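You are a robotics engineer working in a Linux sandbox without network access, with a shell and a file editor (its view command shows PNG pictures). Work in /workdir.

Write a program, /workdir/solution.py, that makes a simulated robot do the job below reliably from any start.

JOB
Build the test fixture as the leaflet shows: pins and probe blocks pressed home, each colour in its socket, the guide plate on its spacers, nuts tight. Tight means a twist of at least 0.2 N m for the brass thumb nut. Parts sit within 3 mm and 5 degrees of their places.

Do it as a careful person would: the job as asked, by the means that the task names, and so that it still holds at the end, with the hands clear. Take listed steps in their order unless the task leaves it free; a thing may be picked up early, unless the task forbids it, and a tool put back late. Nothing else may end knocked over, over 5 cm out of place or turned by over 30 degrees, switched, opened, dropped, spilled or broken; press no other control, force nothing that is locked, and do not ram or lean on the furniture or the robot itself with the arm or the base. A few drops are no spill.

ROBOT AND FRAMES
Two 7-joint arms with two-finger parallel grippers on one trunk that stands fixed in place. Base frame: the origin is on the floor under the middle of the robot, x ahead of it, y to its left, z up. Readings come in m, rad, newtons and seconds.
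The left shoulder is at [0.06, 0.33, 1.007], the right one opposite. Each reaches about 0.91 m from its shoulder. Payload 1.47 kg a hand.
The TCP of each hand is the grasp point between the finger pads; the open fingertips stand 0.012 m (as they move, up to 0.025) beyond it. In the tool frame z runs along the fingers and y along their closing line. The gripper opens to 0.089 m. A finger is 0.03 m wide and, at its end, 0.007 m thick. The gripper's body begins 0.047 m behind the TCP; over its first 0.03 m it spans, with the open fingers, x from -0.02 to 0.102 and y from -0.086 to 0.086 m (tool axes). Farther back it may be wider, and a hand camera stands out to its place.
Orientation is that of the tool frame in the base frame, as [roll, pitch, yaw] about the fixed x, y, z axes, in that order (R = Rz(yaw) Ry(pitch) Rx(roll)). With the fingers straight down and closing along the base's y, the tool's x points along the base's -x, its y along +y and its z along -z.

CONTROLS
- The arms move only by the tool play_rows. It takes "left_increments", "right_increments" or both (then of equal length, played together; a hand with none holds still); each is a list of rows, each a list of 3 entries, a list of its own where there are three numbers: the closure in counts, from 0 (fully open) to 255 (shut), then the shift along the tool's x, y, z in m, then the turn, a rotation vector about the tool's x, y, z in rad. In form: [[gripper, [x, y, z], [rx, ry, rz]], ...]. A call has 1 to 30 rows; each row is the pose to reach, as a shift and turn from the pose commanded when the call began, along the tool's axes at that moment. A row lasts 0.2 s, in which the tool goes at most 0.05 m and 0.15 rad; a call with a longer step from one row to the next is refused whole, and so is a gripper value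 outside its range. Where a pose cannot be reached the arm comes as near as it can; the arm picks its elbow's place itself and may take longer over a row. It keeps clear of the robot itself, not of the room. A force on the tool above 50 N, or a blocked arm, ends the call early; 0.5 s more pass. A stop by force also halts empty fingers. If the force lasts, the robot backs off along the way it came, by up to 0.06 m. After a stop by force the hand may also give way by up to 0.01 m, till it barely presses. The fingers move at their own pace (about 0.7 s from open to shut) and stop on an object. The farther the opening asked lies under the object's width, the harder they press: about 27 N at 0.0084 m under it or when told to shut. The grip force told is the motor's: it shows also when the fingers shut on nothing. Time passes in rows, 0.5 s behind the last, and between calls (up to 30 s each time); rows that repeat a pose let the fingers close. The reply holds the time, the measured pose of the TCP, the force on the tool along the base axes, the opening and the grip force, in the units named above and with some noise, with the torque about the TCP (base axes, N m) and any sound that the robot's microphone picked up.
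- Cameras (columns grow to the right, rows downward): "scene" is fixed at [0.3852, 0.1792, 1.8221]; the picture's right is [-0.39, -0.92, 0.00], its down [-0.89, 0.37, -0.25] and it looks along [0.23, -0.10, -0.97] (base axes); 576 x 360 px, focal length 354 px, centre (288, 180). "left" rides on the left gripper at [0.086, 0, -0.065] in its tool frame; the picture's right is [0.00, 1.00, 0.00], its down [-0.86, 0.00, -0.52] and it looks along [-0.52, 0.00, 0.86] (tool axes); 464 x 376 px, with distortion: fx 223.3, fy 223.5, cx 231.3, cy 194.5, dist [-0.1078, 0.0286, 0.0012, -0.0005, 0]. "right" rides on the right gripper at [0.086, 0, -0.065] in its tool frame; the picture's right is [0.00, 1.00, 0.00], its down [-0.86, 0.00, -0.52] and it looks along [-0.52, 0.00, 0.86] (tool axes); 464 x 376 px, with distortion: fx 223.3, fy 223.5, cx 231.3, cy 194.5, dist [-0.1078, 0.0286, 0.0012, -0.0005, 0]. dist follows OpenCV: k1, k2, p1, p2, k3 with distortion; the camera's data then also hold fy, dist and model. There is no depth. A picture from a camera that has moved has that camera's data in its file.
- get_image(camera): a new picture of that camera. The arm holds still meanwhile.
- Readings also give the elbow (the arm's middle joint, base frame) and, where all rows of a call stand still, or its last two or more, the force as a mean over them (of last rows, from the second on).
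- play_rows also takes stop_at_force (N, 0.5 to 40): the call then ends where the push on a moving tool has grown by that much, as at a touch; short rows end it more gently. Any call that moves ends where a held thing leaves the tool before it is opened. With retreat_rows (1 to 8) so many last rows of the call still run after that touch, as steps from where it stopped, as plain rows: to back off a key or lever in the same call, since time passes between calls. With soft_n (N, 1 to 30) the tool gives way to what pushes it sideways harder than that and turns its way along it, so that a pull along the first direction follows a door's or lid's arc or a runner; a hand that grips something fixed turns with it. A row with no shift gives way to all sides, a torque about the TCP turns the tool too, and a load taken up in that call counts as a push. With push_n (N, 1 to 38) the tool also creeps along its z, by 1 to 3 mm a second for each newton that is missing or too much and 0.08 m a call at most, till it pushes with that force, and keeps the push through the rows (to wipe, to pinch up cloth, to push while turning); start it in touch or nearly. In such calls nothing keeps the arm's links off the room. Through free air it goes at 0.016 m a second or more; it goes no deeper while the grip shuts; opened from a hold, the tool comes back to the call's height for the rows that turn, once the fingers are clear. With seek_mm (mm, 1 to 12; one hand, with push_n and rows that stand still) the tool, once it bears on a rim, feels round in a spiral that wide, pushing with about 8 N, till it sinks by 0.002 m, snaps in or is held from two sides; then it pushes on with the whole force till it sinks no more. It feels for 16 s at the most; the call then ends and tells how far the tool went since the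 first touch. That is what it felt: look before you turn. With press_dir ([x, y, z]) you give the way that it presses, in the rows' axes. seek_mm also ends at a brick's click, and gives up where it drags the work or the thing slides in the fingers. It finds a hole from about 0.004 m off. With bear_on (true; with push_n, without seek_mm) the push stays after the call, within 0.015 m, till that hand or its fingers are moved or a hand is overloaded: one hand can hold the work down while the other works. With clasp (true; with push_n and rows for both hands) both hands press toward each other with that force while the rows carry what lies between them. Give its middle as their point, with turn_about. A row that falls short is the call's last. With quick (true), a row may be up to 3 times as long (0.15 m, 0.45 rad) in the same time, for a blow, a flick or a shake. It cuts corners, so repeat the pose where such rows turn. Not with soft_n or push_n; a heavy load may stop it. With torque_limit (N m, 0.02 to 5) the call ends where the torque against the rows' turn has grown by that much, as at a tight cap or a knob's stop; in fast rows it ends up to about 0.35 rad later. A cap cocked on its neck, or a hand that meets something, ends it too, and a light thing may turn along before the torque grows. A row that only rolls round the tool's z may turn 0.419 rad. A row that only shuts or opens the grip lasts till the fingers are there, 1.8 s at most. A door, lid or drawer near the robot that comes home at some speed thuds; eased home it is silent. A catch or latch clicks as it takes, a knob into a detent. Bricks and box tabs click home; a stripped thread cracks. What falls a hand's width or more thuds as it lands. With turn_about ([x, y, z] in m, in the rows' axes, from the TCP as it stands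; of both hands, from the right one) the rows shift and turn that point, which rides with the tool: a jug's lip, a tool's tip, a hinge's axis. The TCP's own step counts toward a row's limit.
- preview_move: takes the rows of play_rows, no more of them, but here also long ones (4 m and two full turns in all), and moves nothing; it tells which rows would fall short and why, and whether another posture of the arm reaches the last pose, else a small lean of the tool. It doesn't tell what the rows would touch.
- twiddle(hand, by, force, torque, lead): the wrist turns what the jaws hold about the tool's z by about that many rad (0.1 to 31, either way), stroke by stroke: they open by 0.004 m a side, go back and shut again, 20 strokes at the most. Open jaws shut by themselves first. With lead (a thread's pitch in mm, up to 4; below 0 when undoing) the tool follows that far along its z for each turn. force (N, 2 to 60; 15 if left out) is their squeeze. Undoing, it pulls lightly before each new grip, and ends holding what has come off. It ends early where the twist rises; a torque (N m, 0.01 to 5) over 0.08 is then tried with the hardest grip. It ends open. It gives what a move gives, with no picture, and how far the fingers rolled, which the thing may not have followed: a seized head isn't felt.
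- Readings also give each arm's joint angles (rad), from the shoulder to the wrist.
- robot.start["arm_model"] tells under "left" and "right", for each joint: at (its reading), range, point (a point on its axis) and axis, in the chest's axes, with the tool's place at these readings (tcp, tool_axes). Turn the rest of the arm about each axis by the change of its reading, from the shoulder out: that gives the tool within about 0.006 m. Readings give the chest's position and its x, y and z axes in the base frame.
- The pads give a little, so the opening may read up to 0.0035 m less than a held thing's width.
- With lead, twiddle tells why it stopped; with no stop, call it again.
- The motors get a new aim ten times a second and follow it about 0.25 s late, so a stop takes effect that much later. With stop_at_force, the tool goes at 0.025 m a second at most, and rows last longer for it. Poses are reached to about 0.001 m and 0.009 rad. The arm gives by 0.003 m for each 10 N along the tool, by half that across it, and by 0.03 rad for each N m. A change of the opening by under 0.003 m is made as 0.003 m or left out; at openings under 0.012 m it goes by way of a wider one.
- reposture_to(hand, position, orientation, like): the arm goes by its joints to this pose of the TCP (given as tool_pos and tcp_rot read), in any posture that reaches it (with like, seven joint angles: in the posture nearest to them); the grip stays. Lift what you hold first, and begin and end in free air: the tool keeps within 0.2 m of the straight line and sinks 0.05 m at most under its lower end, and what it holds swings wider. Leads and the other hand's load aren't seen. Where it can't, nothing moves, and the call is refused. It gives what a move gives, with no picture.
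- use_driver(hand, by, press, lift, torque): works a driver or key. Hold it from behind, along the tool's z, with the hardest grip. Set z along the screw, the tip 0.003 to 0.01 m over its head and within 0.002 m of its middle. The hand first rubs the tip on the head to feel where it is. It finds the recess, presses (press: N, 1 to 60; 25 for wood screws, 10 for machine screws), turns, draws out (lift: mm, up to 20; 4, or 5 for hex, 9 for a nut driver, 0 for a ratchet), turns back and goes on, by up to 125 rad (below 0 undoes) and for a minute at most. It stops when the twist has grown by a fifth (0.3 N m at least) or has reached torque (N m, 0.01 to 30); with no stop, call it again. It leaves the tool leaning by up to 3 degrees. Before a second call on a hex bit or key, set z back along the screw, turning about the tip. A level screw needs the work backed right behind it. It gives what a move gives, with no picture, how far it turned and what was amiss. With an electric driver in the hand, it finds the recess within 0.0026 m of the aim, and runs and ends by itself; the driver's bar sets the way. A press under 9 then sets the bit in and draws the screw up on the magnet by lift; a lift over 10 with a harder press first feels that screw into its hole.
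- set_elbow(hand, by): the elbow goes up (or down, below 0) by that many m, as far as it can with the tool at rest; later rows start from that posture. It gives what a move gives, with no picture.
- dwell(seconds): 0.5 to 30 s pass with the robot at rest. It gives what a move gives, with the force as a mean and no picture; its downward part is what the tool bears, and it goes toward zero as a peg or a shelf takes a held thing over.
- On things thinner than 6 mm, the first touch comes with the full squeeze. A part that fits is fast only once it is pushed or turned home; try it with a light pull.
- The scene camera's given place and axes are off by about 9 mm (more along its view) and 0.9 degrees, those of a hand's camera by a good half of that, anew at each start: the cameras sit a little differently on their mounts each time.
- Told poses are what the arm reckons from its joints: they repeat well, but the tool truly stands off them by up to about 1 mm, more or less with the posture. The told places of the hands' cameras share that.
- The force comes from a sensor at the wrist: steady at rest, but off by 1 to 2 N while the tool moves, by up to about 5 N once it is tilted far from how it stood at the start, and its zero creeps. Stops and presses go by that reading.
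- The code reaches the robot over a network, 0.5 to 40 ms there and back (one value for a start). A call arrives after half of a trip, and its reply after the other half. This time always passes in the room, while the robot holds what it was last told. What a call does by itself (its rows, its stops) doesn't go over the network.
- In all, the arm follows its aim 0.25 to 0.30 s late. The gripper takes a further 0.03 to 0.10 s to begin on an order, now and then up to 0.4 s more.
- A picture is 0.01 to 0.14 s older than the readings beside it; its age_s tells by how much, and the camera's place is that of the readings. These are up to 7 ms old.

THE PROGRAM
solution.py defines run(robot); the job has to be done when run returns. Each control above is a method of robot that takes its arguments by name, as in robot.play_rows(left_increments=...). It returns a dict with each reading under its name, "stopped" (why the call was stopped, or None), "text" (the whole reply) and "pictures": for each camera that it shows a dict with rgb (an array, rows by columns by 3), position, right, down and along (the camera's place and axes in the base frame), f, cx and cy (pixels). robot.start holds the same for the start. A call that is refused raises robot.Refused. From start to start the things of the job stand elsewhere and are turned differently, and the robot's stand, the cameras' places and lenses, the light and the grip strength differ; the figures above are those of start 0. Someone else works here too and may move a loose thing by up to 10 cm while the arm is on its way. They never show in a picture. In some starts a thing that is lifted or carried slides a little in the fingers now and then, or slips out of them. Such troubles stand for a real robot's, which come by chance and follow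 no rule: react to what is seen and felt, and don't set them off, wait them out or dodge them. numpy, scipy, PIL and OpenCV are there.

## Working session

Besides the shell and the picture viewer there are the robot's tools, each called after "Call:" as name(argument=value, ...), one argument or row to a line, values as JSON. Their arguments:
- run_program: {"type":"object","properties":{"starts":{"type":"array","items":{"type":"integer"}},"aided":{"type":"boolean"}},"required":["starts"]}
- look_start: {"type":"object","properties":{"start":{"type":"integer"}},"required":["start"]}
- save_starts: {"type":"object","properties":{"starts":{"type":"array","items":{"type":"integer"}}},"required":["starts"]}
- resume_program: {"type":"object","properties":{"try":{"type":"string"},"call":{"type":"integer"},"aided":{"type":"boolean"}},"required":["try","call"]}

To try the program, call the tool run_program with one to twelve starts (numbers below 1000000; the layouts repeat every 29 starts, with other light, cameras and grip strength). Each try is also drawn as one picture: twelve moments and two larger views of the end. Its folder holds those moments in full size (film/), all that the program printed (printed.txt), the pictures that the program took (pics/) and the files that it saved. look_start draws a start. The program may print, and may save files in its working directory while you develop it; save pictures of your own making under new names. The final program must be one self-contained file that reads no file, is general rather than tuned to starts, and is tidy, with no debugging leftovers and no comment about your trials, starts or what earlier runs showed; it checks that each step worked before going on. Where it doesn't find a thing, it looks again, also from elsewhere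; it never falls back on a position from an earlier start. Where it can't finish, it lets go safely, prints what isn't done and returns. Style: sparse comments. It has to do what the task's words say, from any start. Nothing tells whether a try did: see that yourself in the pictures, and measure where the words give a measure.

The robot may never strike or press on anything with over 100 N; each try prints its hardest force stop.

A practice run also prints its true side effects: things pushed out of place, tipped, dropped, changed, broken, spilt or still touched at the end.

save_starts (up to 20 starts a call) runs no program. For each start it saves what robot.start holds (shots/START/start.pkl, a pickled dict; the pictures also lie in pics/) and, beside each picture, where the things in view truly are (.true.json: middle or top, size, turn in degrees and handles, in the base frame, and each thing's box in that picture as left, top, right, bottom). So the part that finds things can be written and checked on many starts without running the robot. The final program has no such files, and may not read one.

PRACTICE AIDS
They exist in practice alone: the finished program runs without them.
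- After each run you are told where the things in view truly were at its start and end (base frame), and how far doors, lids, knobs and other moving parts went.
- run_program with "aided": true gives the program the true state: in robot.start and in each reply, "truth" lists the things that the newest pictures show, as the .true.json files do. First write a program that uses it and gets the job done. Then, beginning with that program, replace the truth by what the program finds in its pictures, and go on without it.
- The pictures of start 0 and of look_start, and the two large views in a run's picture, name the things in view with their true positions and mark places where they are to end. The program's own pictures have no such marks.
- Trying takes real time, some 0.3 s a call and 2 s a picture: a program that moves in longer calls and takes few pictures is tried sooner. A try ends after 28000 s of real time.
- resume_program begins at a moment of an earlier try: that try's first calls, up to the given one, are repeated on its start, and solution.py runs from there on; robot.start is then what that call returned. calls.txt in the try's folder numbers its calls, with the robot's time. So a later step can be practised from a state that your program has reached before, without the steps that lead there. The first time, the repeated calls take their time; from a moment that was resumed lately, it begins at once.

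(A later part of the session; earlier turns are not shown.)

```bash
cd /workdir && cat src/a_base.py src/b_shape.py src/c_hand.py
```

```text
"""Builds the test fixture: pins, probe blocks, spacers, guide plate and thumb nuts."""
from contextlib import suppress
from copy import copy
from functools import cache
from itertools import product

import cv2
import numpy as np
from scipy.spatial.transform import Rotation

MM = 0.001
CELL = 4 * MM
DEG = np.pi / 180
X, Y, UP = np.eye(3)


def unit(v):
    return v / np.maximum(np.linalg.norm(v, axis=-1, keepdims=True), 1e-12)


def dot(a, b):
    return np.sum(a * b, -1)


def angle(a, b):
    return np.arccos(np.clip(dot(a, b), -1, 1))


def heading(yaw):
    yaw = np.asarray(yaw, float)
    return np.stack([np.cos(yaw), np.sin(yaw), 0 * yaw], -1)


def bearing(v):
    return np.arctan2(v[..., 1], v[..., 0])


def wrap(turn, period=2 * np.pi):
    return (turn + period / 2) % period - period / 2


def grid(*ranges):
    return np.stack(np.meshgrid(*ranges, indexing='ij'), -1).reshape(-1, len(ranges))


def frame(x, z, origin=0.0):
    x, z, origin = np.broadcast_arrays(x, z, origin)
    pose = np.zeros(x.shape[:-1] + (4, 4))
    pose[..., :3, :] = np.stack([x, np.cross(z, x), z, origin], -1)
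    pose[..., 3, 3] = 1
    return pose


def motion(shift=0.0, turn=(0.0, 0.0, 0.0)):
    shift, turn = np.broadcast_arrays(np.asarray(shift, float), np.asarray(turn, float))
    axes = Rotation.from_rotvec(turn.reshape(-1, 3).copy()).as_matrix().reshape(turn.shape + (3,))
    return frame(axes[..., 0], axes[..., 2], shift)


def inverse(pose):
    back = pose.copy()
    back[..., :3, :3] = np.swapaxes(pose[..., :3, :3], -1, -2)
    back[..., :3, 3] = -dot(back[..., :3, :3], pose[..., None, :3, 3])
    return back


def carry(pose, points):
    return points @ np.swapaxes(pose[..., :3, :3], -1, -2) + pose[..., None, :3, 3]


def shifted(pose, by):
    return motion(by) @ pose


def twist(pose):
    return Rotation.from_matrix(pose[..., :3, :3]).as_rotvec()
def box(x, y, half_x, half_y, bottom, top, bore=0):
    return 0, x, y, half_x, half_y, bottom, top, bore


def rod(x, y, radius, bottom, top, bore=0):
    return 1, x, y, radius, radius, bottom, top, bore


class Shape:
    """Upright boxes and rods, given in mm, with their edges sampled about every `step` mm."""

    def __init__(self, prisms, step=2.0, marks=(), shiny=False):
        self.prisms, self.step, self.shiny = list(prisms), step * MM, shiny
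        table = np.array(self.prisms, float)
        self.round = table[:, 0] > 0
        self.middle = np.c_[table[:, 1:3], table[:, 5:7].mean(1)] * MM
        self.half = np.c_[table[:, 3:5], (table[:, 6] - table[:, 5]) / 2] * MM
        self.edges = np.concatenate([self._edges(*p) for p in self.prisms + list(marks)])
        square = np.tile(grid((-1, 1), (-1, 1), [0]), (3, 1))
        rings = np.where(self.round[:, None, None], heading(np.arange(12) * 30 * DEG), square)
        self.corners = self.middle[:, None] + np.concatenate([rings + UP, rings - UP], 1) * self.half[:, None]

    def _line(self, a, b):
        count = max(1, round(np.linalg.norm(b - a) / self.step))
        ends = np.linspace(a, b, count + 1)
        return np.stack([ends[:-1], ends[1:]], 1)

    def _edges(self, is_round, *sizes):
        x, y, half_x, half_y, bottom, top, bore = np.array(sizes) * MM
        lines = []
        for half in [(half_x, half_y, 0)] + [(bore, bore, 0)] * int(bore > 0):
            if is_round:
                count = max(4, round(2 * np.pi * half[0] / self.step))
                ring = heading(np.linspace(0, 2 * np.pi, count + 1)) * half + [x, y, 0]
            else:
                ring = np.array([[1, 1, 0], [-1, 1, 0], [-1, -1, 0], [1, -1, 0], [1, 1, 0]]) * half + [x, y, 0]
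            for a, b in zip(ring, ring[1:]):
                lines += [self._line(a + z * UP, b + z * UP) for z in {bottom, top}]
                if not is_round and half[0] != bore and top > bottom:
                    lines.append(self._line(a + bottom * UP, a + top * UP))
        return np.concatenate(lines)

    def outline(self, eye):
        """The pieces of edge, and of streaks on shiny rods, that an eye at this place in the shape's frame sees."""
        lines = [self.edges]
        for middle, half in zip(self.middle[self.round], self.half[self.round]):
            across = np.linspace(-1, 1, 1 + int(np.ceil(half[0] / (2 * MM))) if self.shiny else 2)
            sides = heading(bearing(eye - middle) + np.arcsin(across)) * half[0]
            limb = self._line(middle - half * UP, middle + half * UP)
            lines += [limb + side for side in sides]
        lines = np.concatenate(lines)
        return lines[~self.hides(lines.mean(1), eye)]

    def hides(self, points, eye, grow=-0.4 * MM):
        start = points[:, None] - self.middle
        ray = eye - points[:, None] + 1e-9
        half = np.maximum(self.half + grow, 1e-5)
        mid, span = -start / ray, half / np.abs(ray)
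        if self.round.any():
            flat = dot(ray[..., :2], ray[..., :2])
            near = -dot(start[..., :2], ray[..., :2]) / flat
            chord = near ** 2 - (dot(start[..., :2], start[..., :2]) - half[:, 0] ** 2) / flat
            mid[:, self.round, :2] = near[:, self.round, None]
            span[:, self.round, :2] = (np.sign(chord) * np.sqrt(np.abs(chord)))[:, self.round, None]
        return (np.minimum((mid + span).min(-1), 1) > np.maximum((mid - span).max(-1), 0)).any(1)

    def skin(self, step):
        points = []
        for is_round, middle, half in zip(self.round, self.middle, self.half):
            cube = grid(*[np.linspace(-1, 1, int(np.ceil(2 * h / step)) + 1) for h in half])
            cube = cube[np.abs(cube).max(1) > 0.999]
            if is_round:
                cube[:, :2] = unit(cube[:, :2]) * np.abs(cube[:, :2]).max(1, keepdims=True)
            points.append(middle + cube * half)
        return np.concatenate(points)
def fingertip(opening):
    return np.sqrt((55 * MM) ** 2 - (opening / 2 - 8.9 * MM) ** 2) - 30 * MM


def finger_prisms(opening):
    gap, tip = opening / 2 / MM, fingertip(opening) / MM
    prisms = []
    for side in (1, -1):
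        prisms += [box(0, side * (gap + 3.3), 15, 3.3, tip - 41, tip),
                   box(0, side * (gap + 9.8), 8, 3.3, tip - 41, tip - 9.5),
                   box(0, side * (gap + 13), 14, 12, tip - 55, tip - 39)]
        for low, high, inner, outer in ((-42, tip - 55, 0.8 * gap, gap + 35), (-52, -42, 0.5 * gap, 0.9 * gap + 45),
                                        (-75, -52, 0, 0.7 * gap + 56)):
            prisms.append(box(0, side * (inner + outer) / 2, 14, (outer - inner) / 2, low, high))
    return prisms


HOUSING = [box(4, 0, 26, 52, -85, -47), box(0, 0, 36, 52, -160, -85), box(-45, 0, 12, 17, -122, -83),
           box(92, 0, 18, 15, -100, -66), box(62, 0, 30, 12, -130, -95), rod(0, 0, 40, -290, -160)]
STROKE = 88.8 * MM

TABLE, BOARD = -54, -46
SOCKETS = [(x, y) for x in (40, 0, -40) for y in (42, 0, -42)]
BUSHES = [(20, 70), (-20, -70)]
STUDS = [(57, -92), (-57, 92), (-57, -92), (57, 92)]
SITES = [(18, -90), (-18, 90)]
STUD_TOP, RAIL_TOP = 52, -34
FIXTURE = Shape([box(0, 0, 74.6, 109.6, BOARD, 0), box(-80, -58, 4, 27, -32, -17)]
                + [box(x, y, 9.7, 9.7, 0, 8, 6.9) for x, y in SOCKETS]
                + [rod(x, y, 7, 0, 10, 3.5) for x, y in BUSHES]
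                + [rod(x, y, 3.9, 0, STUD_TOP) for x, y in STUDS], step=3,
                marks=[box(-67, 0, 4.1, 35.2, 0, 0)] + [rod(x, y, 2.5, 0, 0, 1) for x, y in grid((-68, 68), (-60, 60))])
TRAY = Shape([box(-20, 0, 159.5, 369.3, TABLE, BOARD)]
             + [box(32.5 + x, y - 248, 11.6, 11.6, BOARD, -37, 6.7) for x, y in grid((-58, 0, 58), (-58, 0, 58))]
             + [box(-104.5, y, 8.6, 8.6, BOARD, -35.3, 3.7) for y in (-215.4, -280.4)]
             + [rod(-69.7, y, 3.7, BOARD, -37.6) for y in (167, 223, 279, 335)]
             + [box(55, y, 60, 4.5, BOARD, RAIL_TOP) for y in (236.5, 276.5)],
             step=4, marks=[box(-168, 0, 10.8, 75, BOARD, BOARD)])
LEAFLET_LEAN = 58 * DEG
DECK_HEIGHT = 0.8
SWEEP = (100, 60, -0.6), (90, 210, 0), (70, 350, 0.6), (-110, 340, 0.8), (-125, 200, 0), (-130, 60, -0.6)
PANEL_SCALE, PANEL_HEIGHT = 0.456, 47
PANEL = Shape([box(0, 0, 70 * PANEL_SCALE, 105 * PANEL_SCALE, 0, 0)],
              marks=[rod(x * PANEL_SCALE, y * PANEL_SCALE, 4, 0, 0) for x, y in SOCKETS])
LEAFLET = Shape([box(x, 107, 5, 215, -1, 0) for x in range(-50, 255, 10)], 500)
```

```bash
cd /workdir && cat src/d_view.py src/e_arm.py
```

```text
def sample(image, pixels):
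    flat = np.ascontiguousarray(pixels, np.complex64).reshape(-1)
    padded = np.zeros((len(flat) // 512 + 1) * 512, np.complex64)
    padded[:len(flat)] = flat
    values = cv2.remap(image, padded.view(np.float32).reshape(-1, 512, 2), None, cv2.INTER_LINEAR)
    return values.reshape((-1,) + image.shape[2:])[:len(flat)].reshape(pixels.shape + image.shape[2:])


def whole(pixels):
    return np.round(np.stack([pixels.real, pixels.imag], -1)).astype(np.int32)


def blur(image, sigma):
    return cv2.GaussianBlur(image, (0, 0), sigma)


def camera_pose(picture):
    along = unit(np.array(picture['along'], float))
    return frame(unit(np.cross(picture['down'], along)), along, np.array(picture['position'], float))


class View:
    """A picture with its camera. Pixels are complex numbers, column + 1j * row."""

    def __init__(self, picture, carrier, mount, fingers=None):
        self.rgb = np.asarray(picture['rgb'], np.float32)
        self.carrier, self.mount, self.fingers = carrier, mount, fingers
        self.focal = picture['f'], picture.get('fy', picture['f'])
        self.centre = picture['cx'] + 1j * picture['cy'] - (0.5 + 0.5j)
        self.dist = picture.get('dist', [0] * 5)
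        smooth = blur(self.rgb, 0.7) / (self.rgb.mean() + 40)
        slope = (cv2.Scharr(smooth, cv2.CV_32F, 1, 0) + 1j * cv2.Scharr(smooth, cv2.CV_32F, 0, 1)) / 32
        doubled = (slope ** 2).mean(-1)
        strength = np.sqrt(np.abs(doubled)) + 1e-9
        self.noise = max(float(np.percentile(strength, 40)), 0.002)
        self.sharp = self._planes(doubled / strength)
        self.soft = self._planes(doubled / (strength ** 2 + (3 * self.noise + 0.008) ** 2))

    @staticmethod
    def _planes(field):
        return np.dstack([field.real, field.imag]).astype(np.float32)

    @property
    def pose(self):
        return self.carrier @ self.mount

    @property
    def eye(self):
        return self.pose[:3, 3]

    def project(self, points, pose=None):
        pose = self.pose if pose is None else pose
        x, y, depth = (pose[:3, :3].T @ (points.reshape(-1, 3) - pose[:3, 3]).T).reshape((3,) + points.shape[:-1])
        x, y = x / np.maximum(depth, MM), y / np.maximum(depth, MM)
        k1, k2, p1, p2, k3 = self.dist
        r = np.minimum(x * x + y * y, 4.0)
        scale = 1 + r * (k1 + r * (k2 + r * k3))
        column = self.focal[0] * (x * scale + 2 * p1 * x * y + p2 * (r + 2 * x * x))
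        row = self.focal[1] * (y * scale + 2 * p2 * x * y + p1 * (r + 2 * y * y))
        return column + 1j * row + self.centre

    def shows(self, points, bodies=(), border=3):
        pixels = self.project(points)
        rows, columns = self.rgb.shape[:2]
        seen = (np.abs(pixels.real - columns / 2) < columns / 2 - border)
        seen &= np.abs(pixels.imag - rows / 2) < rows / 2 - border
        blockers = [(*body, -MM) for body in bodies] + ([(self.fingers, self.carrier, MM)] if self.fingers else [])
        for shape, pose, grow in blockers:
            back = inverse(pose)
            seen[seen] = ~shape.hides(carry(back, points[seen]), carry(back, self.eye)[0], grow)
        return seen

    def outline(self, shape, pose, bodies=()):
        lines = shape.outline(carry(inverse(pose), self.eye)[0])
        return lines[self.shows(carry(pose, lines.mean(1)), bodies)]

    def accounted(self, bodies):
        """A mask of the pixels at the bodies' edges and on their small pieces."""
        known = np.zeros(self.rgb.shape[:2], np.uint8)
        for shape, pose in bodies:
            cv2.polylines(known, whole(self.project(carry(pose, self.outline(shape, pose, bodies)))), False, 1)
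            for corners in carry(pose, shape.corners[shape.half[:, :2].min(1) < 30 * MM]):
                if ((corners - self.eye) @ self.pose[:3, 2]).min() > 5 * MM:
                    cv2.fillConvexPoly(known, cv2.convexHull(whole(self.project(corners))), 1)
        return cv2.dilate(known, cv2.getStructuringElement(cv2.MORPH_ELLIPSE, (5, 5)))[..., None]

    def trace(self, lines):
        """Middles, normals and lengths in the picture of pieces of edge."""
        ends = self.project(lines)
        along = ends[..., 1] - ends[..., 0]
        length = np.abs(along) + 1e-9
        return ends.mean(-1), 1j * along / length, length

    @staticmethod
    def response(field, pixels, normals):
        values, doubled = sample(field, pixels), normals ** 2
        return values[..., 0] * doubled.real + values[..., 1] * doubled.imag

    def match(self, lines, reach):
        """For each piece of edge the picture's edge beside it: pixel, normal and weight."""
        middles, normals, lengths = self.trace(lines)
        offsets = np.arange(-reach - 1.0, reach + 1.1, 0.5)
        profile = self.response(self.sharp, middles[:, None] + offsets * normals[:, None], normals[:, None])
        before, here, after = profile[:, :-2], profile[:, 1:-1], profile[:, 2:]
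        merit = np.maximum(here, 0) / (np.abs(here) + 3 * self.noise + 0.02) * ((here >= before) & (here > after))
        merit = merit * np.exp(-(offsets[1:-1] / (reach + 0.5)) ** 2)
        best = np.arange(len(lines)), merit.argmax(1)
        bend = np.minimum(before[best] - 2 * here[best] + after[best], -1e-6)
        offset = offsets[1:-1][best[1]] + np.clip((before[best] - after[best]) / bend / 4, -0.5, 0.5)
        return middles + offset * normals, normals, merit[best] ** 2 * np.minimum(lengths, 3)


def adjust(misfit, start, spread, slack):
    """One robust Gauss-Newton step; misfit(values) gives residuals in pixels and their weights."""
    residuals, weights = misfit(start)
    slopes = np.stack([(misfit(start + 0.01 * step)[0] - residuals) * 100 for step in np.diag(spread)], 1)
    step = np.zeros(len(start))
    for _ in range(3):
        trust = weights / (1 + ((residuals + slopes @ step) / slack) ** 2) / (4 * slack ** 2)
        normal = slopes.T @ (slopes * trust[:, None]) + np.eye(len(start))
        step = -np.linalg.solve(normal, slopes.T @ (trust * residuals) + start / spread)
    return start + step * spread


class Sighting:
    """The edges of a shape, paired with the edges beside them in one view."""

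    def __init__(self, view, shape, pose, reach, bodies=()):
        lines = view.outline(shape, pose, bodies)
        self.view, self.points = view, lines.mean(1)
        self.pixels, self.normals, self.weights = view.match(carry(pose, lines), reach)

    def misfit(self, pose, camera=None):
        return ((self.view.project(carry(pose, self.points), camera) - self.pixels) * self.normals.conj()).real


def nudged(pose, values):
    return motion(pose[:3, 3] + values[..., :3], values[..., 3:]) @ shifted(pose, -pose[:3, 3])


def fit(shape, pose, views, reaches, spread, bodies=()):
    """Moves a shape onto its edges in the views; spread is how far each of the six coordinates may be off."""
    values = np.zeros(6)
    for reach in reaches:
        seen = [Sighting(view, shape, nudged(pose, values), reach, bodies) for view in views]
        weights = np.concatenate([s.weights for s in seen])

        def misfit(trial):
            moved = nudged(pose, trial)
            return np.concatenate([s.misfit(moved) for s in seen]), weights
        values = adjust(misfit, values, spread, max(reach / 3, 0.5))
    return nudged(pose, values)


def spread_of(across, up, lean, turn):
    return np.array([across * MM, across * MM, up * MM, lean * DEG, lean * DEG, turn * DEG]) + 1e-7


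def level_shifts(reach, step, heights=(0,)):
    steps = np.arange(-round(reach / step), round(reach / step) + 1) * step
    return grid(steps, steps, heights) * MM


def slide(shape, poses, view, shifts):
    """The one among the poses, each tried with all shifts, whose edges the view shows best."""
    field, best = blur(view.soft, max(1.6, 0.5 / np.linalg.norm(view.eye - poses[0][:3, 3]))), []
    for pose in poses:
        lines = carry(pose, view.outline(shape, pose))
        lines = lines[::len(lines) // 400 + 1]
        _, normals, lengths = view.trace(lines)
        scores = np.concatenate([view.response(field, view.project(lines.mean(1) + some[:, None]), normals) @ lengths
                                 for some in np.array_split(shifts, len(shifts) // 400 + 1)])
        best.append((scores.max(), shifted(pose, shifts[scores.argmax()])))
    return max(best, key=lambda b: b[0])[1]


def agreement(shape, pose, views, bodies=()):
    """The share of the shape's visible edges that the views confirm, and the length in pixels of those edges."""
    found = length = 0.0
    for view in views:
        middles, normals, lengths = view.trace(carry(pose, view.outline(shape, pose, bodies)))
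        found += view.response(view.soft, middles, normals) @ lengths
        length += lengths.sum()
    return found / (length + 10), length
HOPELESS = 100


class Terrain:
    """A height map in millimetre cells, and how far a hand stays above it."""
    SIZE = 1000, 1600
    CORNER = np.array([-0.45, -0.8])

    def __init__(self, kit, bodies, clutter=None):
        self.origin = kit[:2, 3] + self.CORNER
        self.heights = np.full(self.SIZE, kit[2, 3] + TABLE * MM, np.float32)
        if clutter is not None:
            self.heights += clutter
        prisms = np.concatenate([carry(pose, shape.corners) for shape, pose in bodies])
        for corners in sorted(prisms, key=lambda c: c[:, 2].max()):
            hull = cv2.convexHull(np.round((corners[:, :2] - self.origin) / MM)[:, ::-1].astype(np.int32))
            cv2.fillConvexPoly(self.heights, hull, corners[:, 2].max())
        self.grown = {0: self.heights}

    def height(self, points, margin=0):
        """The height under the points, with things widened by a margin in mm; a negative one drops small things."""
        if margin not in self.grown:
            kind = cv2.MORPH_ELLIPSE if 1 < margin < 6 else cv2.MORPH_RECT
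            brush = cv2.getStructuringElement(kind, (2 * abs(margin) + 1,) * 2)
            self.grown[margin] = cv2.morphologyEx(self.heights, cv2.MORPH_DILATE if margin > 0 else cv2.MORPH_OPEN, brush)
        cells = ((points[..., :2] - self.origin) / MM + 0.5).astype(np.int32)
        return self.grown[margin][cells[..., 0].clip(0, self.SIZE[0] - 1), cells[..., 1].clip(0, self.SIZE[1] - 1)]

    def gap(self, poses, points, margin):
        placed = carry(poses, points)
        return (placed[..., 2] - self.height(placed, margin)).min(-1)

    def rested(self, poses, points):
        return shifted(poses, -self.gap(poses, points, 0)[..., None] * UP)


@cache
def skin_at(millimetres, step):
    prisms = finger_prisms(millimetres * MM)
    ends = prisms[:3] + prisms[6:9]
    return Shape(ends, 50).skin(step * MM), Shape([p for p in prisms if p not in ends] + HOUSING, 50).skin(14 * MM)


def hand_skin(opening, step):
    """Points on the fingers, `step` mm apart, and on the rest of the hand."""
    return skin_at(round(opening / MM), step)


def cheapest(costs, surcharge):
    """The least total and its index; the surcharge is worked out for no more candidates than need be."""
    order = np.argsort(costs)[:(costs < HOPELESS).sum()]
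    least, best = HOPELESS, 0
    for first in range(0, len(order), 100):
        batch = order[first:first + 100]
        if costs[batch[0]] > least - 0.1:
            break
        totals = costs[batch] + surcharge(batch)
        if totals.min() < least:
            least, best = totals.min(), batch[totals.argmin()]
    return least, best


def leaning(z, yaw):
    """The tool along z, with the camera towards yaw as it would be with the tool straight down."""
    down = frame(heading(yaw), -UP)
    axis = np.cross(-UP, z)
    return motion(0, unit(axis) * np.arccos(np.clip(-z[..., 2:], -1, 1))) @ down


def slanted(lean, way):
    return heading(way) * np.sin(lean)[..., None] - UP * np.cos(lean)[..., None]


def yaw_of(pose):
    return bearing((inverse(leaning(pose[..., :3, 2], 0.0)) @ pose)[..., :3, 0] * [1, -1, 1])


def distance(a, b):
    """How many rows it takes from one pose to the other."""
    change = inverse(a) @ b
    turn = np.arccos(np.clip((np.trace(change, axis1=-2, axis2=-1) - 2) / 2, -1, 1))
    return np.maximum(np.linalg.norm(change[..., :3, 3], axis=-1) / 0.044, turn / 0.135)


def straight(a, b):
    change, share = inverse(a) @ b, np.linspace(0, 1, 200)[:, None]
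    return a @ motion(share * change[:3, 3], share * twist(change))


def paced(path, pace=1.0):
    """Rows along a finely sampled path, slowing at its end."""
    way = np.r_[0, np.cumsum(distance(path[:-1], path[1:]))] / pace
    rest = np.r_[0, 0.2, np.arange(0.75, way[-1] + 1)]
    rest = rest[:np.searchsorted(rest, way[-1]) + 1]
    marks = way[-1] * (1 - rest[-2::-1] / rest[-1]) if len(rest) > 1 else way[-1:]
    return list(path[np.minimum(np.searchsorted(way, marks), len(path) - 1)])


class Arm:
    def __init__(self, robot, name):
        self.robot, self.name, self.side = robot, name, 1 if name == 'left' else -1
        model = robot.start['arm_model'][name]
        points, axes = np.array(model['point']), np.array(model['axis'])
        self.shoulder = points[0] + robot.start['chest position']
        self.upper = np.linalg.norm(points[3] - points[0])
        self.fore = np.linalg.norm(points[4] - points[3])
        self.kink = np.arccos(abs(unit(points[4] - points[3]) @ axes[4]))
        hand = np.array(model['tcp']) - points[4]
        self.length = hand @ model['tool_axes'][2]
        self.offset = np.sqrt(hand @ hand - self.length ** 2)
        self.bias, self.snaps = np.zeros(3), 0
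        self.read(robot.start)
        self.mount = inverse(self.pose) @ camera_pose(robot.start['pictures'][name])
        self.aim, self.grip, self.parked, self.load = self.pose, self.opening, False, np.zeros((0, 3))

    def read(self, reply):
        self.reply = reply
        turn = Rotation.from_euler('xyz', reply[self.name + '_tcp_rot']).as_rotvec()
        self.pose = motion(reply[self.name + '_tool_pos'] + self.bias, turn)
        self.opening = reply[self.name + '_opening']
        self.force = np.array(reply[self.name + '_contact_force'])
        self.joints = np.array(reply[self.name + '_joint angles'])
        self.last_joint = -self.side * self.joints[6]
        self.snaps += 'snap' in (reply.get('heard') or '')

    def correct(self, by):
        self.bias, self.pose, self.aim = self.bias + by, shifted(self.pose, by), shifted(self.aim, by)

    def posture(self, poses):
        """With the elbow up: the spare reach, and the wrist's swivel, bend and spin."""
        x, z = poses[..., :3, 0], poses[..., :3, 2]
        flange = poses[..., :3, 3] - self.length * z - self.shoulder
        fore = unit(flange * [1, 1, 0])
        for _ in range(6):
            out = unit(fore - dot(fore, z)[..., None] * z)
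            wrist = flange - self.offset * out
            span = np.linalg.norm(wrist, axis=-1)
            inner = np.arccos(np.clip((span ** 2 + self.fore ** 2 - self.upper ** 2) / (2 * span * self.fore), -1, 1))
            pitch = (np.arcsin(wrist[..., 2] / span) - inner - self.kink)[..., None]
            fore = unit(wrist * [1, 1, 0]) * np.cos(pitch) + UP * np.sin(pitch)
        swivel, bend = angle(unit(np.cross(fore, z)), unit(np.cross(UP, fore))), angle(fore, z)
        spin = np.arctan2(dot(np.cross(out, x), z), dot(out, x))
        return self.upper + self.fore - span, swivel, bend, spin

    def strain(self, poses):
        """0 for easy poses, growing towards the arm's limits and above HOPELESS beyond them."""
        spare, swivel, bend, spin = self.posture(poses)
        near = np.stack([(0.03 - spare) / 0.026, (spare - 0.36) / 0.08, (swivel - np.minimum(1.6, 1.3 * bend)) / 0.6,
                         (0.7 - bend) / 0.35, (bend - 2.2) / 0.5, (np.abs(spin) - 2.1) / 0.62]).clip(0)
        return (near ** 2).sum(0) + HOPELESS * (near.max(0) > 1)

    def play(self, poses, grips=None, **options):
        """Runs through the poses and returns why the arm stopped early, if it did."""
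        grips = [self.grip] * len(poses) if grips is None else grips
        self.parked = False
        for first in range(0, len(poses), 30):
            changes = inverse(self.aim) @ np.array(poses[first:first + 30])
            rows = [[int(round(255 * (1 - np.clip(grip / STROKE, 0, 1)))), change[:3, 3].tolist(), twist(change).tolist()]
                    for grip, change in zip(grips[first:], changes)]
            self.read(self.robot.play_rows(**{self.name + '_increments': rows}, **options))
            self.aim, self.grip = poses[first + len(rows) - 1], grips[first + len(rows) - 1]
            if self.reply['stopped'] or 'push_n' in options:
                self.aim = self.pose
                return self.reply['stopped']
        return None

    def off_aim(self):
        change = inverse(self.aim) @ self.pose
        return max(np.linalg.norm(change[:3, 3]) / (1.3 * MM), np.linalg.norm(twist(change)) / 0.014)

    def settle(self):
        """Waits for a lagging arm and makes up for a lasting offset from its aim."""
        target = self.aim
        for _ in range(4):
            if self.off_aim() < 1:
                return True
            before = self.pose
            self.play([self.aim])
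            if self.off_aim() > 1 and distance(before, self.pose) < 0.025:
                self.aim = self.pose
                self.play(paced(straight(self.aim, target)))
        return self.off_aim() < 2.5

    def move(self, target, pace=1.0, **options):
        return self.play(paced(straight(self.aim, target), pace), **options)

    def set_grip(self, opening):
        self.play([self.aim], [opening])

    def twiddle(self, **options):
        self.read(self.robot.twiddle(hand=self.name, **options))
        self.aim, self.grip = self.pose, self.opening
        return self.reply['stopped']

    def route(self, target, terrain, opening=0.0):
        """Up, over the terrain like a taut string, and down; the wrist neither straightens nor passes its stop."""
        share = np.linspace(0, 1, 400)[:, None]
        ends = np.array([self.aim, target])
        places, tools = [ends[0, :3, k] + share * (ends[1, :3, k] - ends[0, :3, k]) for k in (3, 2)]
        inward = unit((self.shoulder - places) * [1, 1, 0]) * np.sin(np.pi * share)
        yaws, share = yaw_of(ends), share[:, 0]

        def turned(by, lean):
            return shifted(leaning(unit(tools + lean * inward), yaws[0] + share * by), places)

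        def last_spin(by):
            spin = np.unwrap(self.posture(turned(by, lean))[3])
            return abs(spin[-1] - spin[0] + self.last_joint + wrap(spin[0] - self.last_joint))

        def risk(lean):
            spare, _, bend, _ = self.posture(turned(0, lean)[::10])
            return ((0.7 - bend).clip(0) ** 2).max() + ((0.02 - spare).clip(0) ** 2).max() * 1500 + 0.04 * lean
        lean = min((0, 0.15, 0.3, 0.5, 0.75), key=risk)
        path = turned(min(wrap(yaws[1] - yaws[0]) + np.array([0, 2, -2]) * np.pi, key=last_spin), lean)
        points = np.concatenate([*hand_skin(self.opening, 8), *hand_skin(max(self.opening, opening), 8), self.load])
        checked = np.linspace(0, 399, int(6 * distance(*ends)) + 8).astype(int)
        least = places[checked, 2] + np.maximum(12 * MM - terrain.gap(path[checked], points, 8), 0)
        path[:, 2, 3] = np.interp(share, *upper_hull(share[checked], least))
        legs = straight(ends[0], path[0]), path, straight(path[-1], ends[1])
        return [row for leg in legs if leg is path or distance(leg[0], leg[-1]) > 0.02 for row in paced(leg)]

    def travel(self, target, terrain, opening=None):
        """Goes to the target and tells whether it got there. The posture drifts as the arm moves, so it is put right."""
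        if self.off_aim() > 2:
            self.aim = self.pose
        if abs(self.joints[2]) > 1.4 or self.joints[5] < 0.1:
            self.unwind(terrain)
        opening = self.grip if opening is None else opening
        rows = self.route(target, terrain, opening)
        if self.play(rows, [self.grip] * (len(rows) // 2) + [opening] * (len(rows) - len(rows) // 2)):
            return False
        if 0.45 < abs(self.joints[2]) < 1.4:
            self.read(self.robot.set_elbow(hand=self.name, by=0.3))
        return self.settle()

    def unwind(self, terrain):
        """Goes back to the usual posture, at a place where the upper arm stands upright and the hand has room."""
        self.aim = self.pose
        place = self.shoulder + [0.43, 0, 0]
        self.play(self.route(shifted(self.aim, place - self.aim[:3, 3]), terrain))
        with suppress(self.robot.Refused):
            self.read(self.robot.reposture_to(hand=self.name, position=place.tolist(), orientation=[np.pi, 0, 0],
                                              like=[0, 0, 0, 2, 0, 1, 0]))
        self.aim = self.pose

    def vantage(self, target, span, terrain, sight=-UP, aside=0.0, spin=None):
        """The cost and pose of the best view of the target from about this far, and this angle aside from a line of sight."""
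        lean, way, yaw, far = grid(np.arange(2, 55, 10), np.arange(0, 360, 20), np.arange(0, 360, 20), (1, 1.25, 1.6, 2.1)).T
        tools = leaning(slanted(lean * DEG, way * DEG), yaw * DEG)
        rays = tools[:, :3, :3] @ self.mount[:3, :3] @ unit(np.array([0, -0.15, 1]))
        poses = shifted(tools, target - span * far[:, None] * rays - (tools @ self.mount)[:, :3, 3])
        cost = self.strain(poses) + 6 * np.log(far) + 20 * (angle(rays, unit(sight)) - aside) ** 2
        cost += 10 * (angle(rays, -UP) - 0.55).clip(0) ** 2
        cost += np.abs(self.posture(poses)[3] - (self.last_joint if spin is None else spin)) * (0.5 if spin is None else 3)
        lines = target - rays[:, None] * np.arange(30, 130, 5)[:, None] * MM
        cost += 8 * (lines[..., 2] < terrain.height(lines, 8)).any(1)
        points = np.concatenate([*hand_skin(STROKE, 8), self.load])
        cost, best = cheapest(cost, lambda some: HOPELESS * (terrain.gap(poses[some], points, 15) < 22 * MM))
        return cost, poses[best]

    def look(self):
        self.play([self.aim])
        picture = self.robot.get_image(camera=self.name)['pictures'][self.name]
        return View(picture, self.pose, self.mount, Shape(finger_prisms(self.opening) + HOUSING[:1], 50))


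def upper_hull(xs, ys):
    hull = []
    for x, y in zip(xs, ys):
        while len(hull) > 1 and (hull[-1][1] - hull[-2][1]) * (x - hull[-2][0]) <= (y - hull[-2][1]) * (hull[-1][0] - hull[-2][0]):
            hull.pop()
        hull.append((x, y))
    return np.transpose(hull)
```

```bash
cd /workdir && cat src/f_parts.py src/g_survey.py
```

```text
class Form:
    """A kind of part. Its z axis points up when it is fitted; `order` is its symmetry about that axis.

    `enough` is the share of its edges that a picture must confirm, `tilts` are the angles at which it may rest.
    """

    def __init__(self, prisms, enough, tilts, order=24, shiny=False, reversible=False, marks=(), step=1.5, handle=0):
        self.enough, self.tilts, self.square, self.reversible = enough, tilts, order < 24, reversible
        self.still_there = max(0.2, 0.72 * enough)
        self.shape, self.sketch = Shape(prisms, step, marks), Shape(prisms, step + 1, marks, shiny)
        self.skin, self.hull = self.shape.skin(4 * MM), self.shape.skin(13 * MM)
        self.handle, self.half = self.shape.middle[handle], self.shape.half[handle]
        self.foot, self.head = -self.skin[:, 2].min(), self.skin[:, 2].max()
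        self.emphasis = np.array([2 if shiny else 1, 1])
        self.turns = motion(0, np.arange(order)[:, None] * 2 * np.pi / order * UP)


BLOCK = Form([box(0, 0, 9, 9, -8, 8), box(0, 0, 6, 6, -16, -8)]
             + [rod(x, y, 0.9, 8, 23) for x, y in grid((-4.5, 4.5), (-4.5, 4.5))], 0.25, (0, 65, 95), order=4)
PIN = Form([rod(0, 0, 7, -7, 7), rod(0, 0, 2.9, -16.2, -7), rod(0, 0, 2.1, 7, 28.2)], 0.15, (0, 90), shiny=True)
SPACER = Form([rod(0, 0, 8.7, -16, 16, 4.5)], 0.4, (0, 90), reversible=True)
NUT = Form([rod(0, 0, 12.6, -3, 8, 4), rod(0, 0, 8, -8, -3, 4.2)], 0.38, (0, 47, 90, 180))
PLATE = Form([box(0, 0, 70, 105, 0, 6), rod(0, 92, 8.9, 6, 28), rod(0, -92, 8.9, 6, 28)], 0.4, (0,), order=2,
             step=4, handle=1, marks=[rod(x, y, radius, 6, 6) for x, y, radius in
                                      [(*p, 8.3) for p in SOCKETS] + [(*p, 4.8) for p in STUDS] + [(*p, 3.5) for p in BUSHES]])
COLOURS = 'blue', 'red', 'yellow'
FORMS = {'pin': PIN, 'blue block': BLOCK, 'red block': BLOCK, 'yellow block': BLOCK, 'spacer': SPACER, 'nut': NUT,
         'plate': PLATE, 'unknown': NUT}


class Part:
    """A part is `sure` once seen from close by, `fresh` till a hand moves things again, and `fast` when snapped in."""

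    def __init__(self, name, pose, share=0.0, merit=0.0, sure=False):
        self.name, self.pose, self.share, self.merit, self.sure = name, pose, share, merit, sure
        self.form = FORMS[name]
        self.shape = self.form.shape
        self.fresh = self.fast = False

    @property
    def place(self):
        return self.pose[:3, 3]


def hues(colours):
    red, green, blue = np.moveaxis(colours / (colours.max(-1, keepdims=True) + 10), -1, 0)
    return {'red': red - np.maximum(green, blue), 'green': green - np.maximum(red, blue),
            'blue': blue - np.maximum(red, green), 'yellow': np.minimum(red, green) - blue}


def named(form, pose, views):
    """What a part of this form is called, going by its colour; None where the colour rules it out."""
    inside = carry(pose, grid(*[(-0.55, 0, 0.55)] * 3) * form.half)
    colours = np.concatenate([sample(view.rgb, view.project(inside)) for view in views])
    tones = {name: np.median(tone) for name, tone in hues(colours).items()}
    colour = max(COLOURS, key=tones.get)
    if form is BLOCK:
        return colour + ' block' if tones[colour] > 0.25 else None
    if form is NUT:
        return 'nut' if tones['yellow'] > 0.15 else None
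    return None if tones[colour] > 0.3 else 'pin' if form is PIN else 'spacer'


class Evidence:
    """The edges around a spot in a few views, with those of known bodies toned down."""

    def __init__(self, spot, masks, solids):
        self.spot, self.views, self.solids = spot, list(masks), solids
        self.narrow = [view.soft * (1 - np.float32(0.65) * mask) for view, mask in masks.items()]
        self.wide = [blur(field, 0.35 / np.linalg.norm(view.eye - spot)) for view, field in zip(self.views, self.narrow)]

    def support(self, form, poses, fields):
        """For poses close to the first: how many pixels of edge across and along the form are confirmed, and of how many."""
        found = length = 0.0
        for view, field in zip(self.views, fields):
            lines = view.outline(form.sketch, poses[0], self.solids)
            kinds = np.eye(2)[np.int32(np.abs(lines[:, 0, 2] - lines[:, 1, 2]) > 1e-5)]
            middles, normals, lengths = view.trace(carry(poses, lines.reshape(-1, 3)).reshape(len(poses), -1, 2, 3))
            found, length = found + view.response(field, middles, normals) * lengths @ kinds, length + lengths @ kinds
        return found, length

    def merits(self, form, poses, fields):
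        found, length = self.support(form, poses, fields)
        return (found - 0.08 * length) @ form.emphasis

    def rate(self, form, pose):
        """The share of edges confirmed, held down by the weaker of the two kinds, and a merit to compare forms by."""
        found, length = np.array(self.support(form, pose[None], self.narrow))[:, 0]
        share = (found.sum() / (length.sum() + 10) + ((found + 2) / (length + 10)).min()) / 2
        return share, found.sum() - 0.2 * length.sum()

    def guesses(self, form, terrain):
        """Resting poses near the spot, the most promising first."""
        yaws = np.arange(0, 180 if form.reversible else 360, 20)
        angles = [grid(yaws if tilt % 180 else yaws[:5 if form.square else 1], [tilt], [0]) for tilt in form.tilts]
        places, found = self.spot + np.r_[[0 * UP], level_shifts(18, 3)], []
        for turn in Rotation.from_euler('ZYZ', np.concatenate(angles), degrees=True).as_rotvec():
            poses = terrain.rested(shifted(motion(0, turn), places), form.hull)
            merits = self.merits(form, poses, self.wide)
            found.append((merits.max(), poses[merits.argmax()]))
        return [pose for _, pose in sorted(found, key=lambda f: -f[0])]

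    def refine(self, form, pose, spread, terrain=None, axes=np.eye(6)):
        """Tries poses at random around the best so far; with a terrain they rest on it."""
        def tried(trials):
            trials = trials @ axes
            if not form.square:
                trials[:, 3:] -= np.outer(trials[:, 3:] @ pose[:3, 2], pose[:3, 2])
            poses = nudged(pose, trials)
            return poses if terrain is None else shifted(terrain.rested(poses, form.skin), trials[:, :3] * UP)
        random, mean = np.random.default_rng(0), np.zeros(6)
        for fields in [self.wide] * 3 + [self.narrow] * 4:
            trials = mean + np.r_[[0 * mean], random.standard_normal((100, 6))] * spread
            best = trials[np.argsort(-self.merits(form, tried(trials), fields))[:10]]
            mean, spread = best.mean(0), 0.8 * best.std(0) + 0.2 * spread
        return tried(mean[None])[0]

    def resting(self, form, guess, terrain):
        """The better of a level and a leaning pose near the guess."""
        leant = self.refine(form, guess, spread_of(2.5, 0.7, 13, 8), terrain)
        level = self.refine(form, levelled(form, leant), spread_of(1.5, 0.3, 0, 4), terrain)
        return level if self.rate(form, level)[1] > 0.9 * self.rate(form, leant)[1] else leant

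    def identify(self, terrain, hints):
        """The part that explains these edges best, if any does well enough. Hints need not rest on the terrain."""
        parts = [self.part(hint.form, self.refine(hint.form, hint.pose, spread_of(1.5, 2.5, 6, 6)), True) for hint in hints]
        for form in (BLOCK, NUT, SPACER, PIN):
            if any(named(form, motion(self.spot + shift), self.views) for shift in level_shifts(18, 6)):
                guesses = [guess for guess in self.guesses(form, terrain)[:6] if named(form, guess, self.views)]
                parts += [self.part(form, self.resting(form, guess, terrain)) for guess in guesses[:3]]
        return max(filter(None, parts), key=lambda part: part.merit, default=None)

    def part(self, form, pose, known=False):
        name, (share, merit) = named(form, pose, self.views), self.rate(form, pose)
        plausible = name and share > (form.still_there if known else form.enough)
        return Part(name, pose, share, merit, known) if plausible else None


def levelled(form, pose):
    """The nearest pose in which the part stands or lies flat."""
    axis = pose[:3, 2]
    if abs(axis[2]) > 0.75:
        return frame(unit(pose[:3, 0] * [1, 1, 0]), UP * np.sign(axis[2]), pose[:3, 3])
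    return frame(UP, unit(axis * [1, 1, 0]), pose[:3, 3])


def knottiness(view, mask):
    """How much the edges outside the mask look like small things rather than lines."""
    field = view.soft * (1 - mask)
    strength = np.linalg.norm(field, axis=-1)
    return blur(strength ** 2, 4) - np.linalg.norm(blur(field * strength[..., None], 4), axis=-1)


def detect(views, points, terrain, bodies, hints=()):
    """Parts at the hints and over the points that the bodies do not account for, and the spots that remain unclear."""
    masks = {view: view.accounted(bodies + [(view.fingers, view.carrier)]) for view in views}
    solids = [(Shape(shape.prisms[:1], 500), pose) for shape, pose in bodies if shape in (FIXTURE, PLATE.shape)]
    points = np.vstack([hint.place for hint in hints] + [points])
    pixels = {view: view.project(points) for view in views}
    weights = {view: view.shows(points, solids, 8) * (0.25 / np.linalg.norm(points - view.eye, axis=1)) ** 4 for view in views}
    knots = {view: sample(knottiness(view, masks[view]), pixels[view]) for view in views}
    parts, untried = [], np.ones(len(points))
    while len(parts) < 70:
        signs = sum(weights[view] * knots[view] for view in views) / (sum(weights.values()) + 0.1)
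        signs[:len(hints)] = 9
        index = (signs * untried).argmax()
        if signs[index] * untried[index] < 0.12:
            break
        spot = points[index]
        near = [view for view in sorted(views, key=lambda v: -weights[v][index])[:3] if weights[view][index]]
        evidence = Evidence(spot, {view: masks[view] for view in near}, solids)
        part = evidence.identify(terrain, hints[index:index + 1]) if near else None
        log(f'      spot {signs[index]:.2f}', ((spot - bodies[0][1][:3, 3]) * 1e3).round(), part and (part.name, round(part.share, 2)))
        untried[np.linalg.norm(points - spot, axis=1) < (8 if part else 18) * MM] = 0
        parts.append(part or Part('unknown', motion(spot)))
        for view in views:
            if part and view.shows(part.place[None], border=-30)[0]:
                masks[view] |= view.accounted([(part.shape, part.pose)])
                knots[view] = sample(knottiness(view, masks[view]), pixels[view])
    return parts
def top_view(view, corner, cells):
    """The picture as it falls on a level grid; cells that it does not cover are black."""
    points = grid(np.arange(cells[0]) * CELL, np.arange(cells[1]) * CELL, [0.0]) + corner
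    return (sample(view.rgb, view.project(points)) * view.shows(points)[:, None]).reshape(*cells, 3)


def find_deck(view):
    """Where a level rectangle of the deck's size and tint stands out most from its surroundings."""
    corner = np.array([0.2, -0.7, DECK_HEIGHT])
    tints = hues(top_view(view, corner, (230, 350)))['yellow'].clip(0, 0.3)
    offsets, best = level_shifts(160, CELL / MM), []
    for yaw in np.arange(-30, 31, 3) * DEG:
        beyond = (np.abs(carry(motion(0, -yaw * UP), offsets)) - FIXTURE.half[0]).max(1).reshape(81, 81)
        rim = (beyond > 0) & (beyond < 20 * MM)
        scores = cv2.filter2D(tints, -1, ((beyond <= 0) / (beyond <= 0).sum() - rim / rim.sum()).astype(np.float32))
        cell = np.unravel_index(scores.argmax(), scores.shape)
        best.append((scores.max(), motion(corner + np.array([*cell, 0]) * CELL, yaw * UP)))
    score, pose = max(best, key=lambda b: b[0])
    return pose if score > 0.04 else None


def turned(pose, degrees):
    return [nudged(pose, np.r_[0, 0, 0, 0, 0, yaw * DEG]) for yaw in degrees]


def locate(shape, guess, view, search, turn=0, step=2.5):
    """Where the view shows a shape that is within so many mm and degrees of the guess."""
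    shifts = level_shifts(search, step, np.linspace(-1, 1, 7) * min(search, 15))
    found = slide(shape, turned(guess, np.arange(-turn, turn + 1, 2)), view, shifts)
    return fit(shape, found, [view], (5, 4, 3, 2), spread_of(3, 5, 1, 2))


def calibrate(views, bodies, mount, spread):
    """The mount of the camera that took the views and the poses of the bodies in them, adjusted together."""
    values = np.zeros((1 + len(bodies)) * 6)
    spread = np.r_[spread_of(6, 8, 0.7, 0.7), np.tile(spread, len(bodies))]
    shapes, poses = zip(*bodies)

    def unpacked(trial):
        return mount @ motion(trial[:3], trial[3:6]), [nudged(pose, by) for pose, by in zip(poses, trial[6:].reshape(-1, 6))]
    for reach, slacks in ((3, (20, 5, 2)), (3, (1,)), (2, (0.7,)), (1, (0.5,)), (1, (0.5,))):
        placed = list(zip(shapes, unpacked(values)[1]))
        seen = [(k, Sighting(view, *body, reach, placed)) for view in views for k, body in enumerate(placed)]
        weights = np.concatenate([s.weights for _, s in seen])

        def misfit(trial):
            camera, moved = unpacked(trial)
            return np.concatenate([s.misfit(moved[k], s.view.carrier @ camera) for k, s in seen]), weights
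        for slack in slacks:
            values = adjust(misfit, values, spread, slack)
        for view in views:
            view.mount = unpacked(values)[0]
    return unpacked(values)


def align(view, pose, seen):
    """Moves the view's camera on its mount so that what it saw in one pose lies in the other."""
    view.mount = inverse(view.carrier) @ pose @ inverse(seen) @ view.pose


def green_patches(view, kit, height):
    """Poses of the large green patches in the view, y along their length, supposing they lie at this height."""
    corner = kit[:3, 3] + [-0.3, -0.6, height * MM]
    green = cv2.morphologyEx(np.uint8(hues(top_view(view, corner, (200, 300)))['green'] > 0.08), cv2.MORPH_CLOSE, np.ones((5, 5)))
    count, labels = cv2.connectedComponents(green)
    poses = []
    for cells in sorted((np.argwhere(labels == k) for k in range(1, count)), key=len, reverse=True):
        if len(cells) > 120:
            middle, sides, turn = cv2.minAreaRect(cells.astype(np.int32))
            poses.append(motion(corner + np.r_[middle, 0] * CELL, (turn + 90 * (sides[0] > sides[1])) * DEG * UP))
    return poses


def find_plate(views, kit):
    for view in views:
        for patch in green_patches(view, kit, RAIL_TOP + 6):
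            pose = locate(PLATE.shape, shifted(patch, -6 * MM * UP), view, 15, 4)
            pose = fit(PLATE.shape, pose, views, (4, 3, 2, 1), spread_of(2, 3, 1.5, 1))
            share, length = agreement(PLATE.shape, pose, views)
            log('   plate', ((pose - kit)[:3, 3] * 1e3).round(1), twist(pose).round(3), round(share, 2), round(length))
            if share > PLATE.enough and length > 400:
                return Part('plate', pose, share)
    return None


def read_leaflet(view, kit):
    """The pose of the leaflet's drawing from above, and the colour that it shows for each socket."""
    dots = np.c_[SOCKETS, np.zeros(9)][:, None] * PANEL_SCALE * MM + level_shifts(1.2, 1.2)
    for patch in green_patches(view, kit, TABLE + PANEL_HEIGHT):
        guesses = turned(motion(patch[:3, 3], -LEAFLET_LEAN * Y), range(-48, 49, 6))
        pose = fit(PANEL, slide(PANEL, guesses, view, level_shifts(16, 2)), [view], (4, 2, 1), spread_of(5, 1, 0.3, 5))
        if view.shows(carry(pose, PANEL.corners[0])).all() and agreement(PANEL, pose, [view])[0] > 0.45:
            tones = hues(sample(view.rgb, view.project(carry(pose, dots))).mean(1))
            names = [max(tones, key=lambda name: tones[name][k]) for k in range(9)]
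            if all(names.count(name) == 3 for name in COLOURS):
                return pose, names
    return None


def find_clutter(views, kit, leaflet):
    """Assumed heights of whatever large things hide the table from all views, and the cells that are clear."""
    corner = kit[:3, 3] + [*Terrain.CORNER, TABLE * MM]
    bare = np.zeros([round(side * MM / CELL) for side in Terrain.SIZE], np.uint8)
    for view in views:
        colours = top_view(view, corner, bare.shape)
        blue = blur((colours[..., 2] - colours[..., 0]) / (colours.max(-1) + 20), 0.8)
        bare |= blue > max(0.6 * np.percentile(blue, 98), 0.15)

    def cells_of(shape, pose):
        outline = np.round((carry(pose, shape.corners.reshape(-1, 3)) - corner)[:, 1::-1] / CELL).astype(np.int32)
        return cv2.dilate(cv2.fillConvexPoly(0 * bare, cv2.convexHull(outline), 1), np.ones((5, 5)))
    bare |= cells_of(TRAY, kit)
    front = np.argmax(np.r_[0, np.maximum.accumulate(np.where(bare[:, 60:-60].mean(1) > 0.3, 0, np.arange(len(bare))))][:100])
    hidden = 1 - bare
    hidden[:front + 2] = 0
    hidden = cv2.morphologyEx(hidden, cv2.MORPH_OPEN, cv2.getStructuringElement(cv2.MORPH_ELLIPSE, (13, 13)))
    clear = 1 - cv2.dilate(hidden, np.ones((9, 9))) | cells_of(TRAY, kit)
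    clear[:max(front - 2, 0)] = 0
    if leaflet is not None:
        hidden &= 1 - cv2.dilate(cells_of(LEAFLET, leaflet), np.ones((7, 7)))
    heights = np.minimum(1.5 * CELL * cv2.distanceTransform(hidden, cv2.DIST_L2, 3), 0.08)
    return cv2.resize(heights, Terrain.SIZE[::-1], interpolation=cv2.INTER_NEAREST), clear
```

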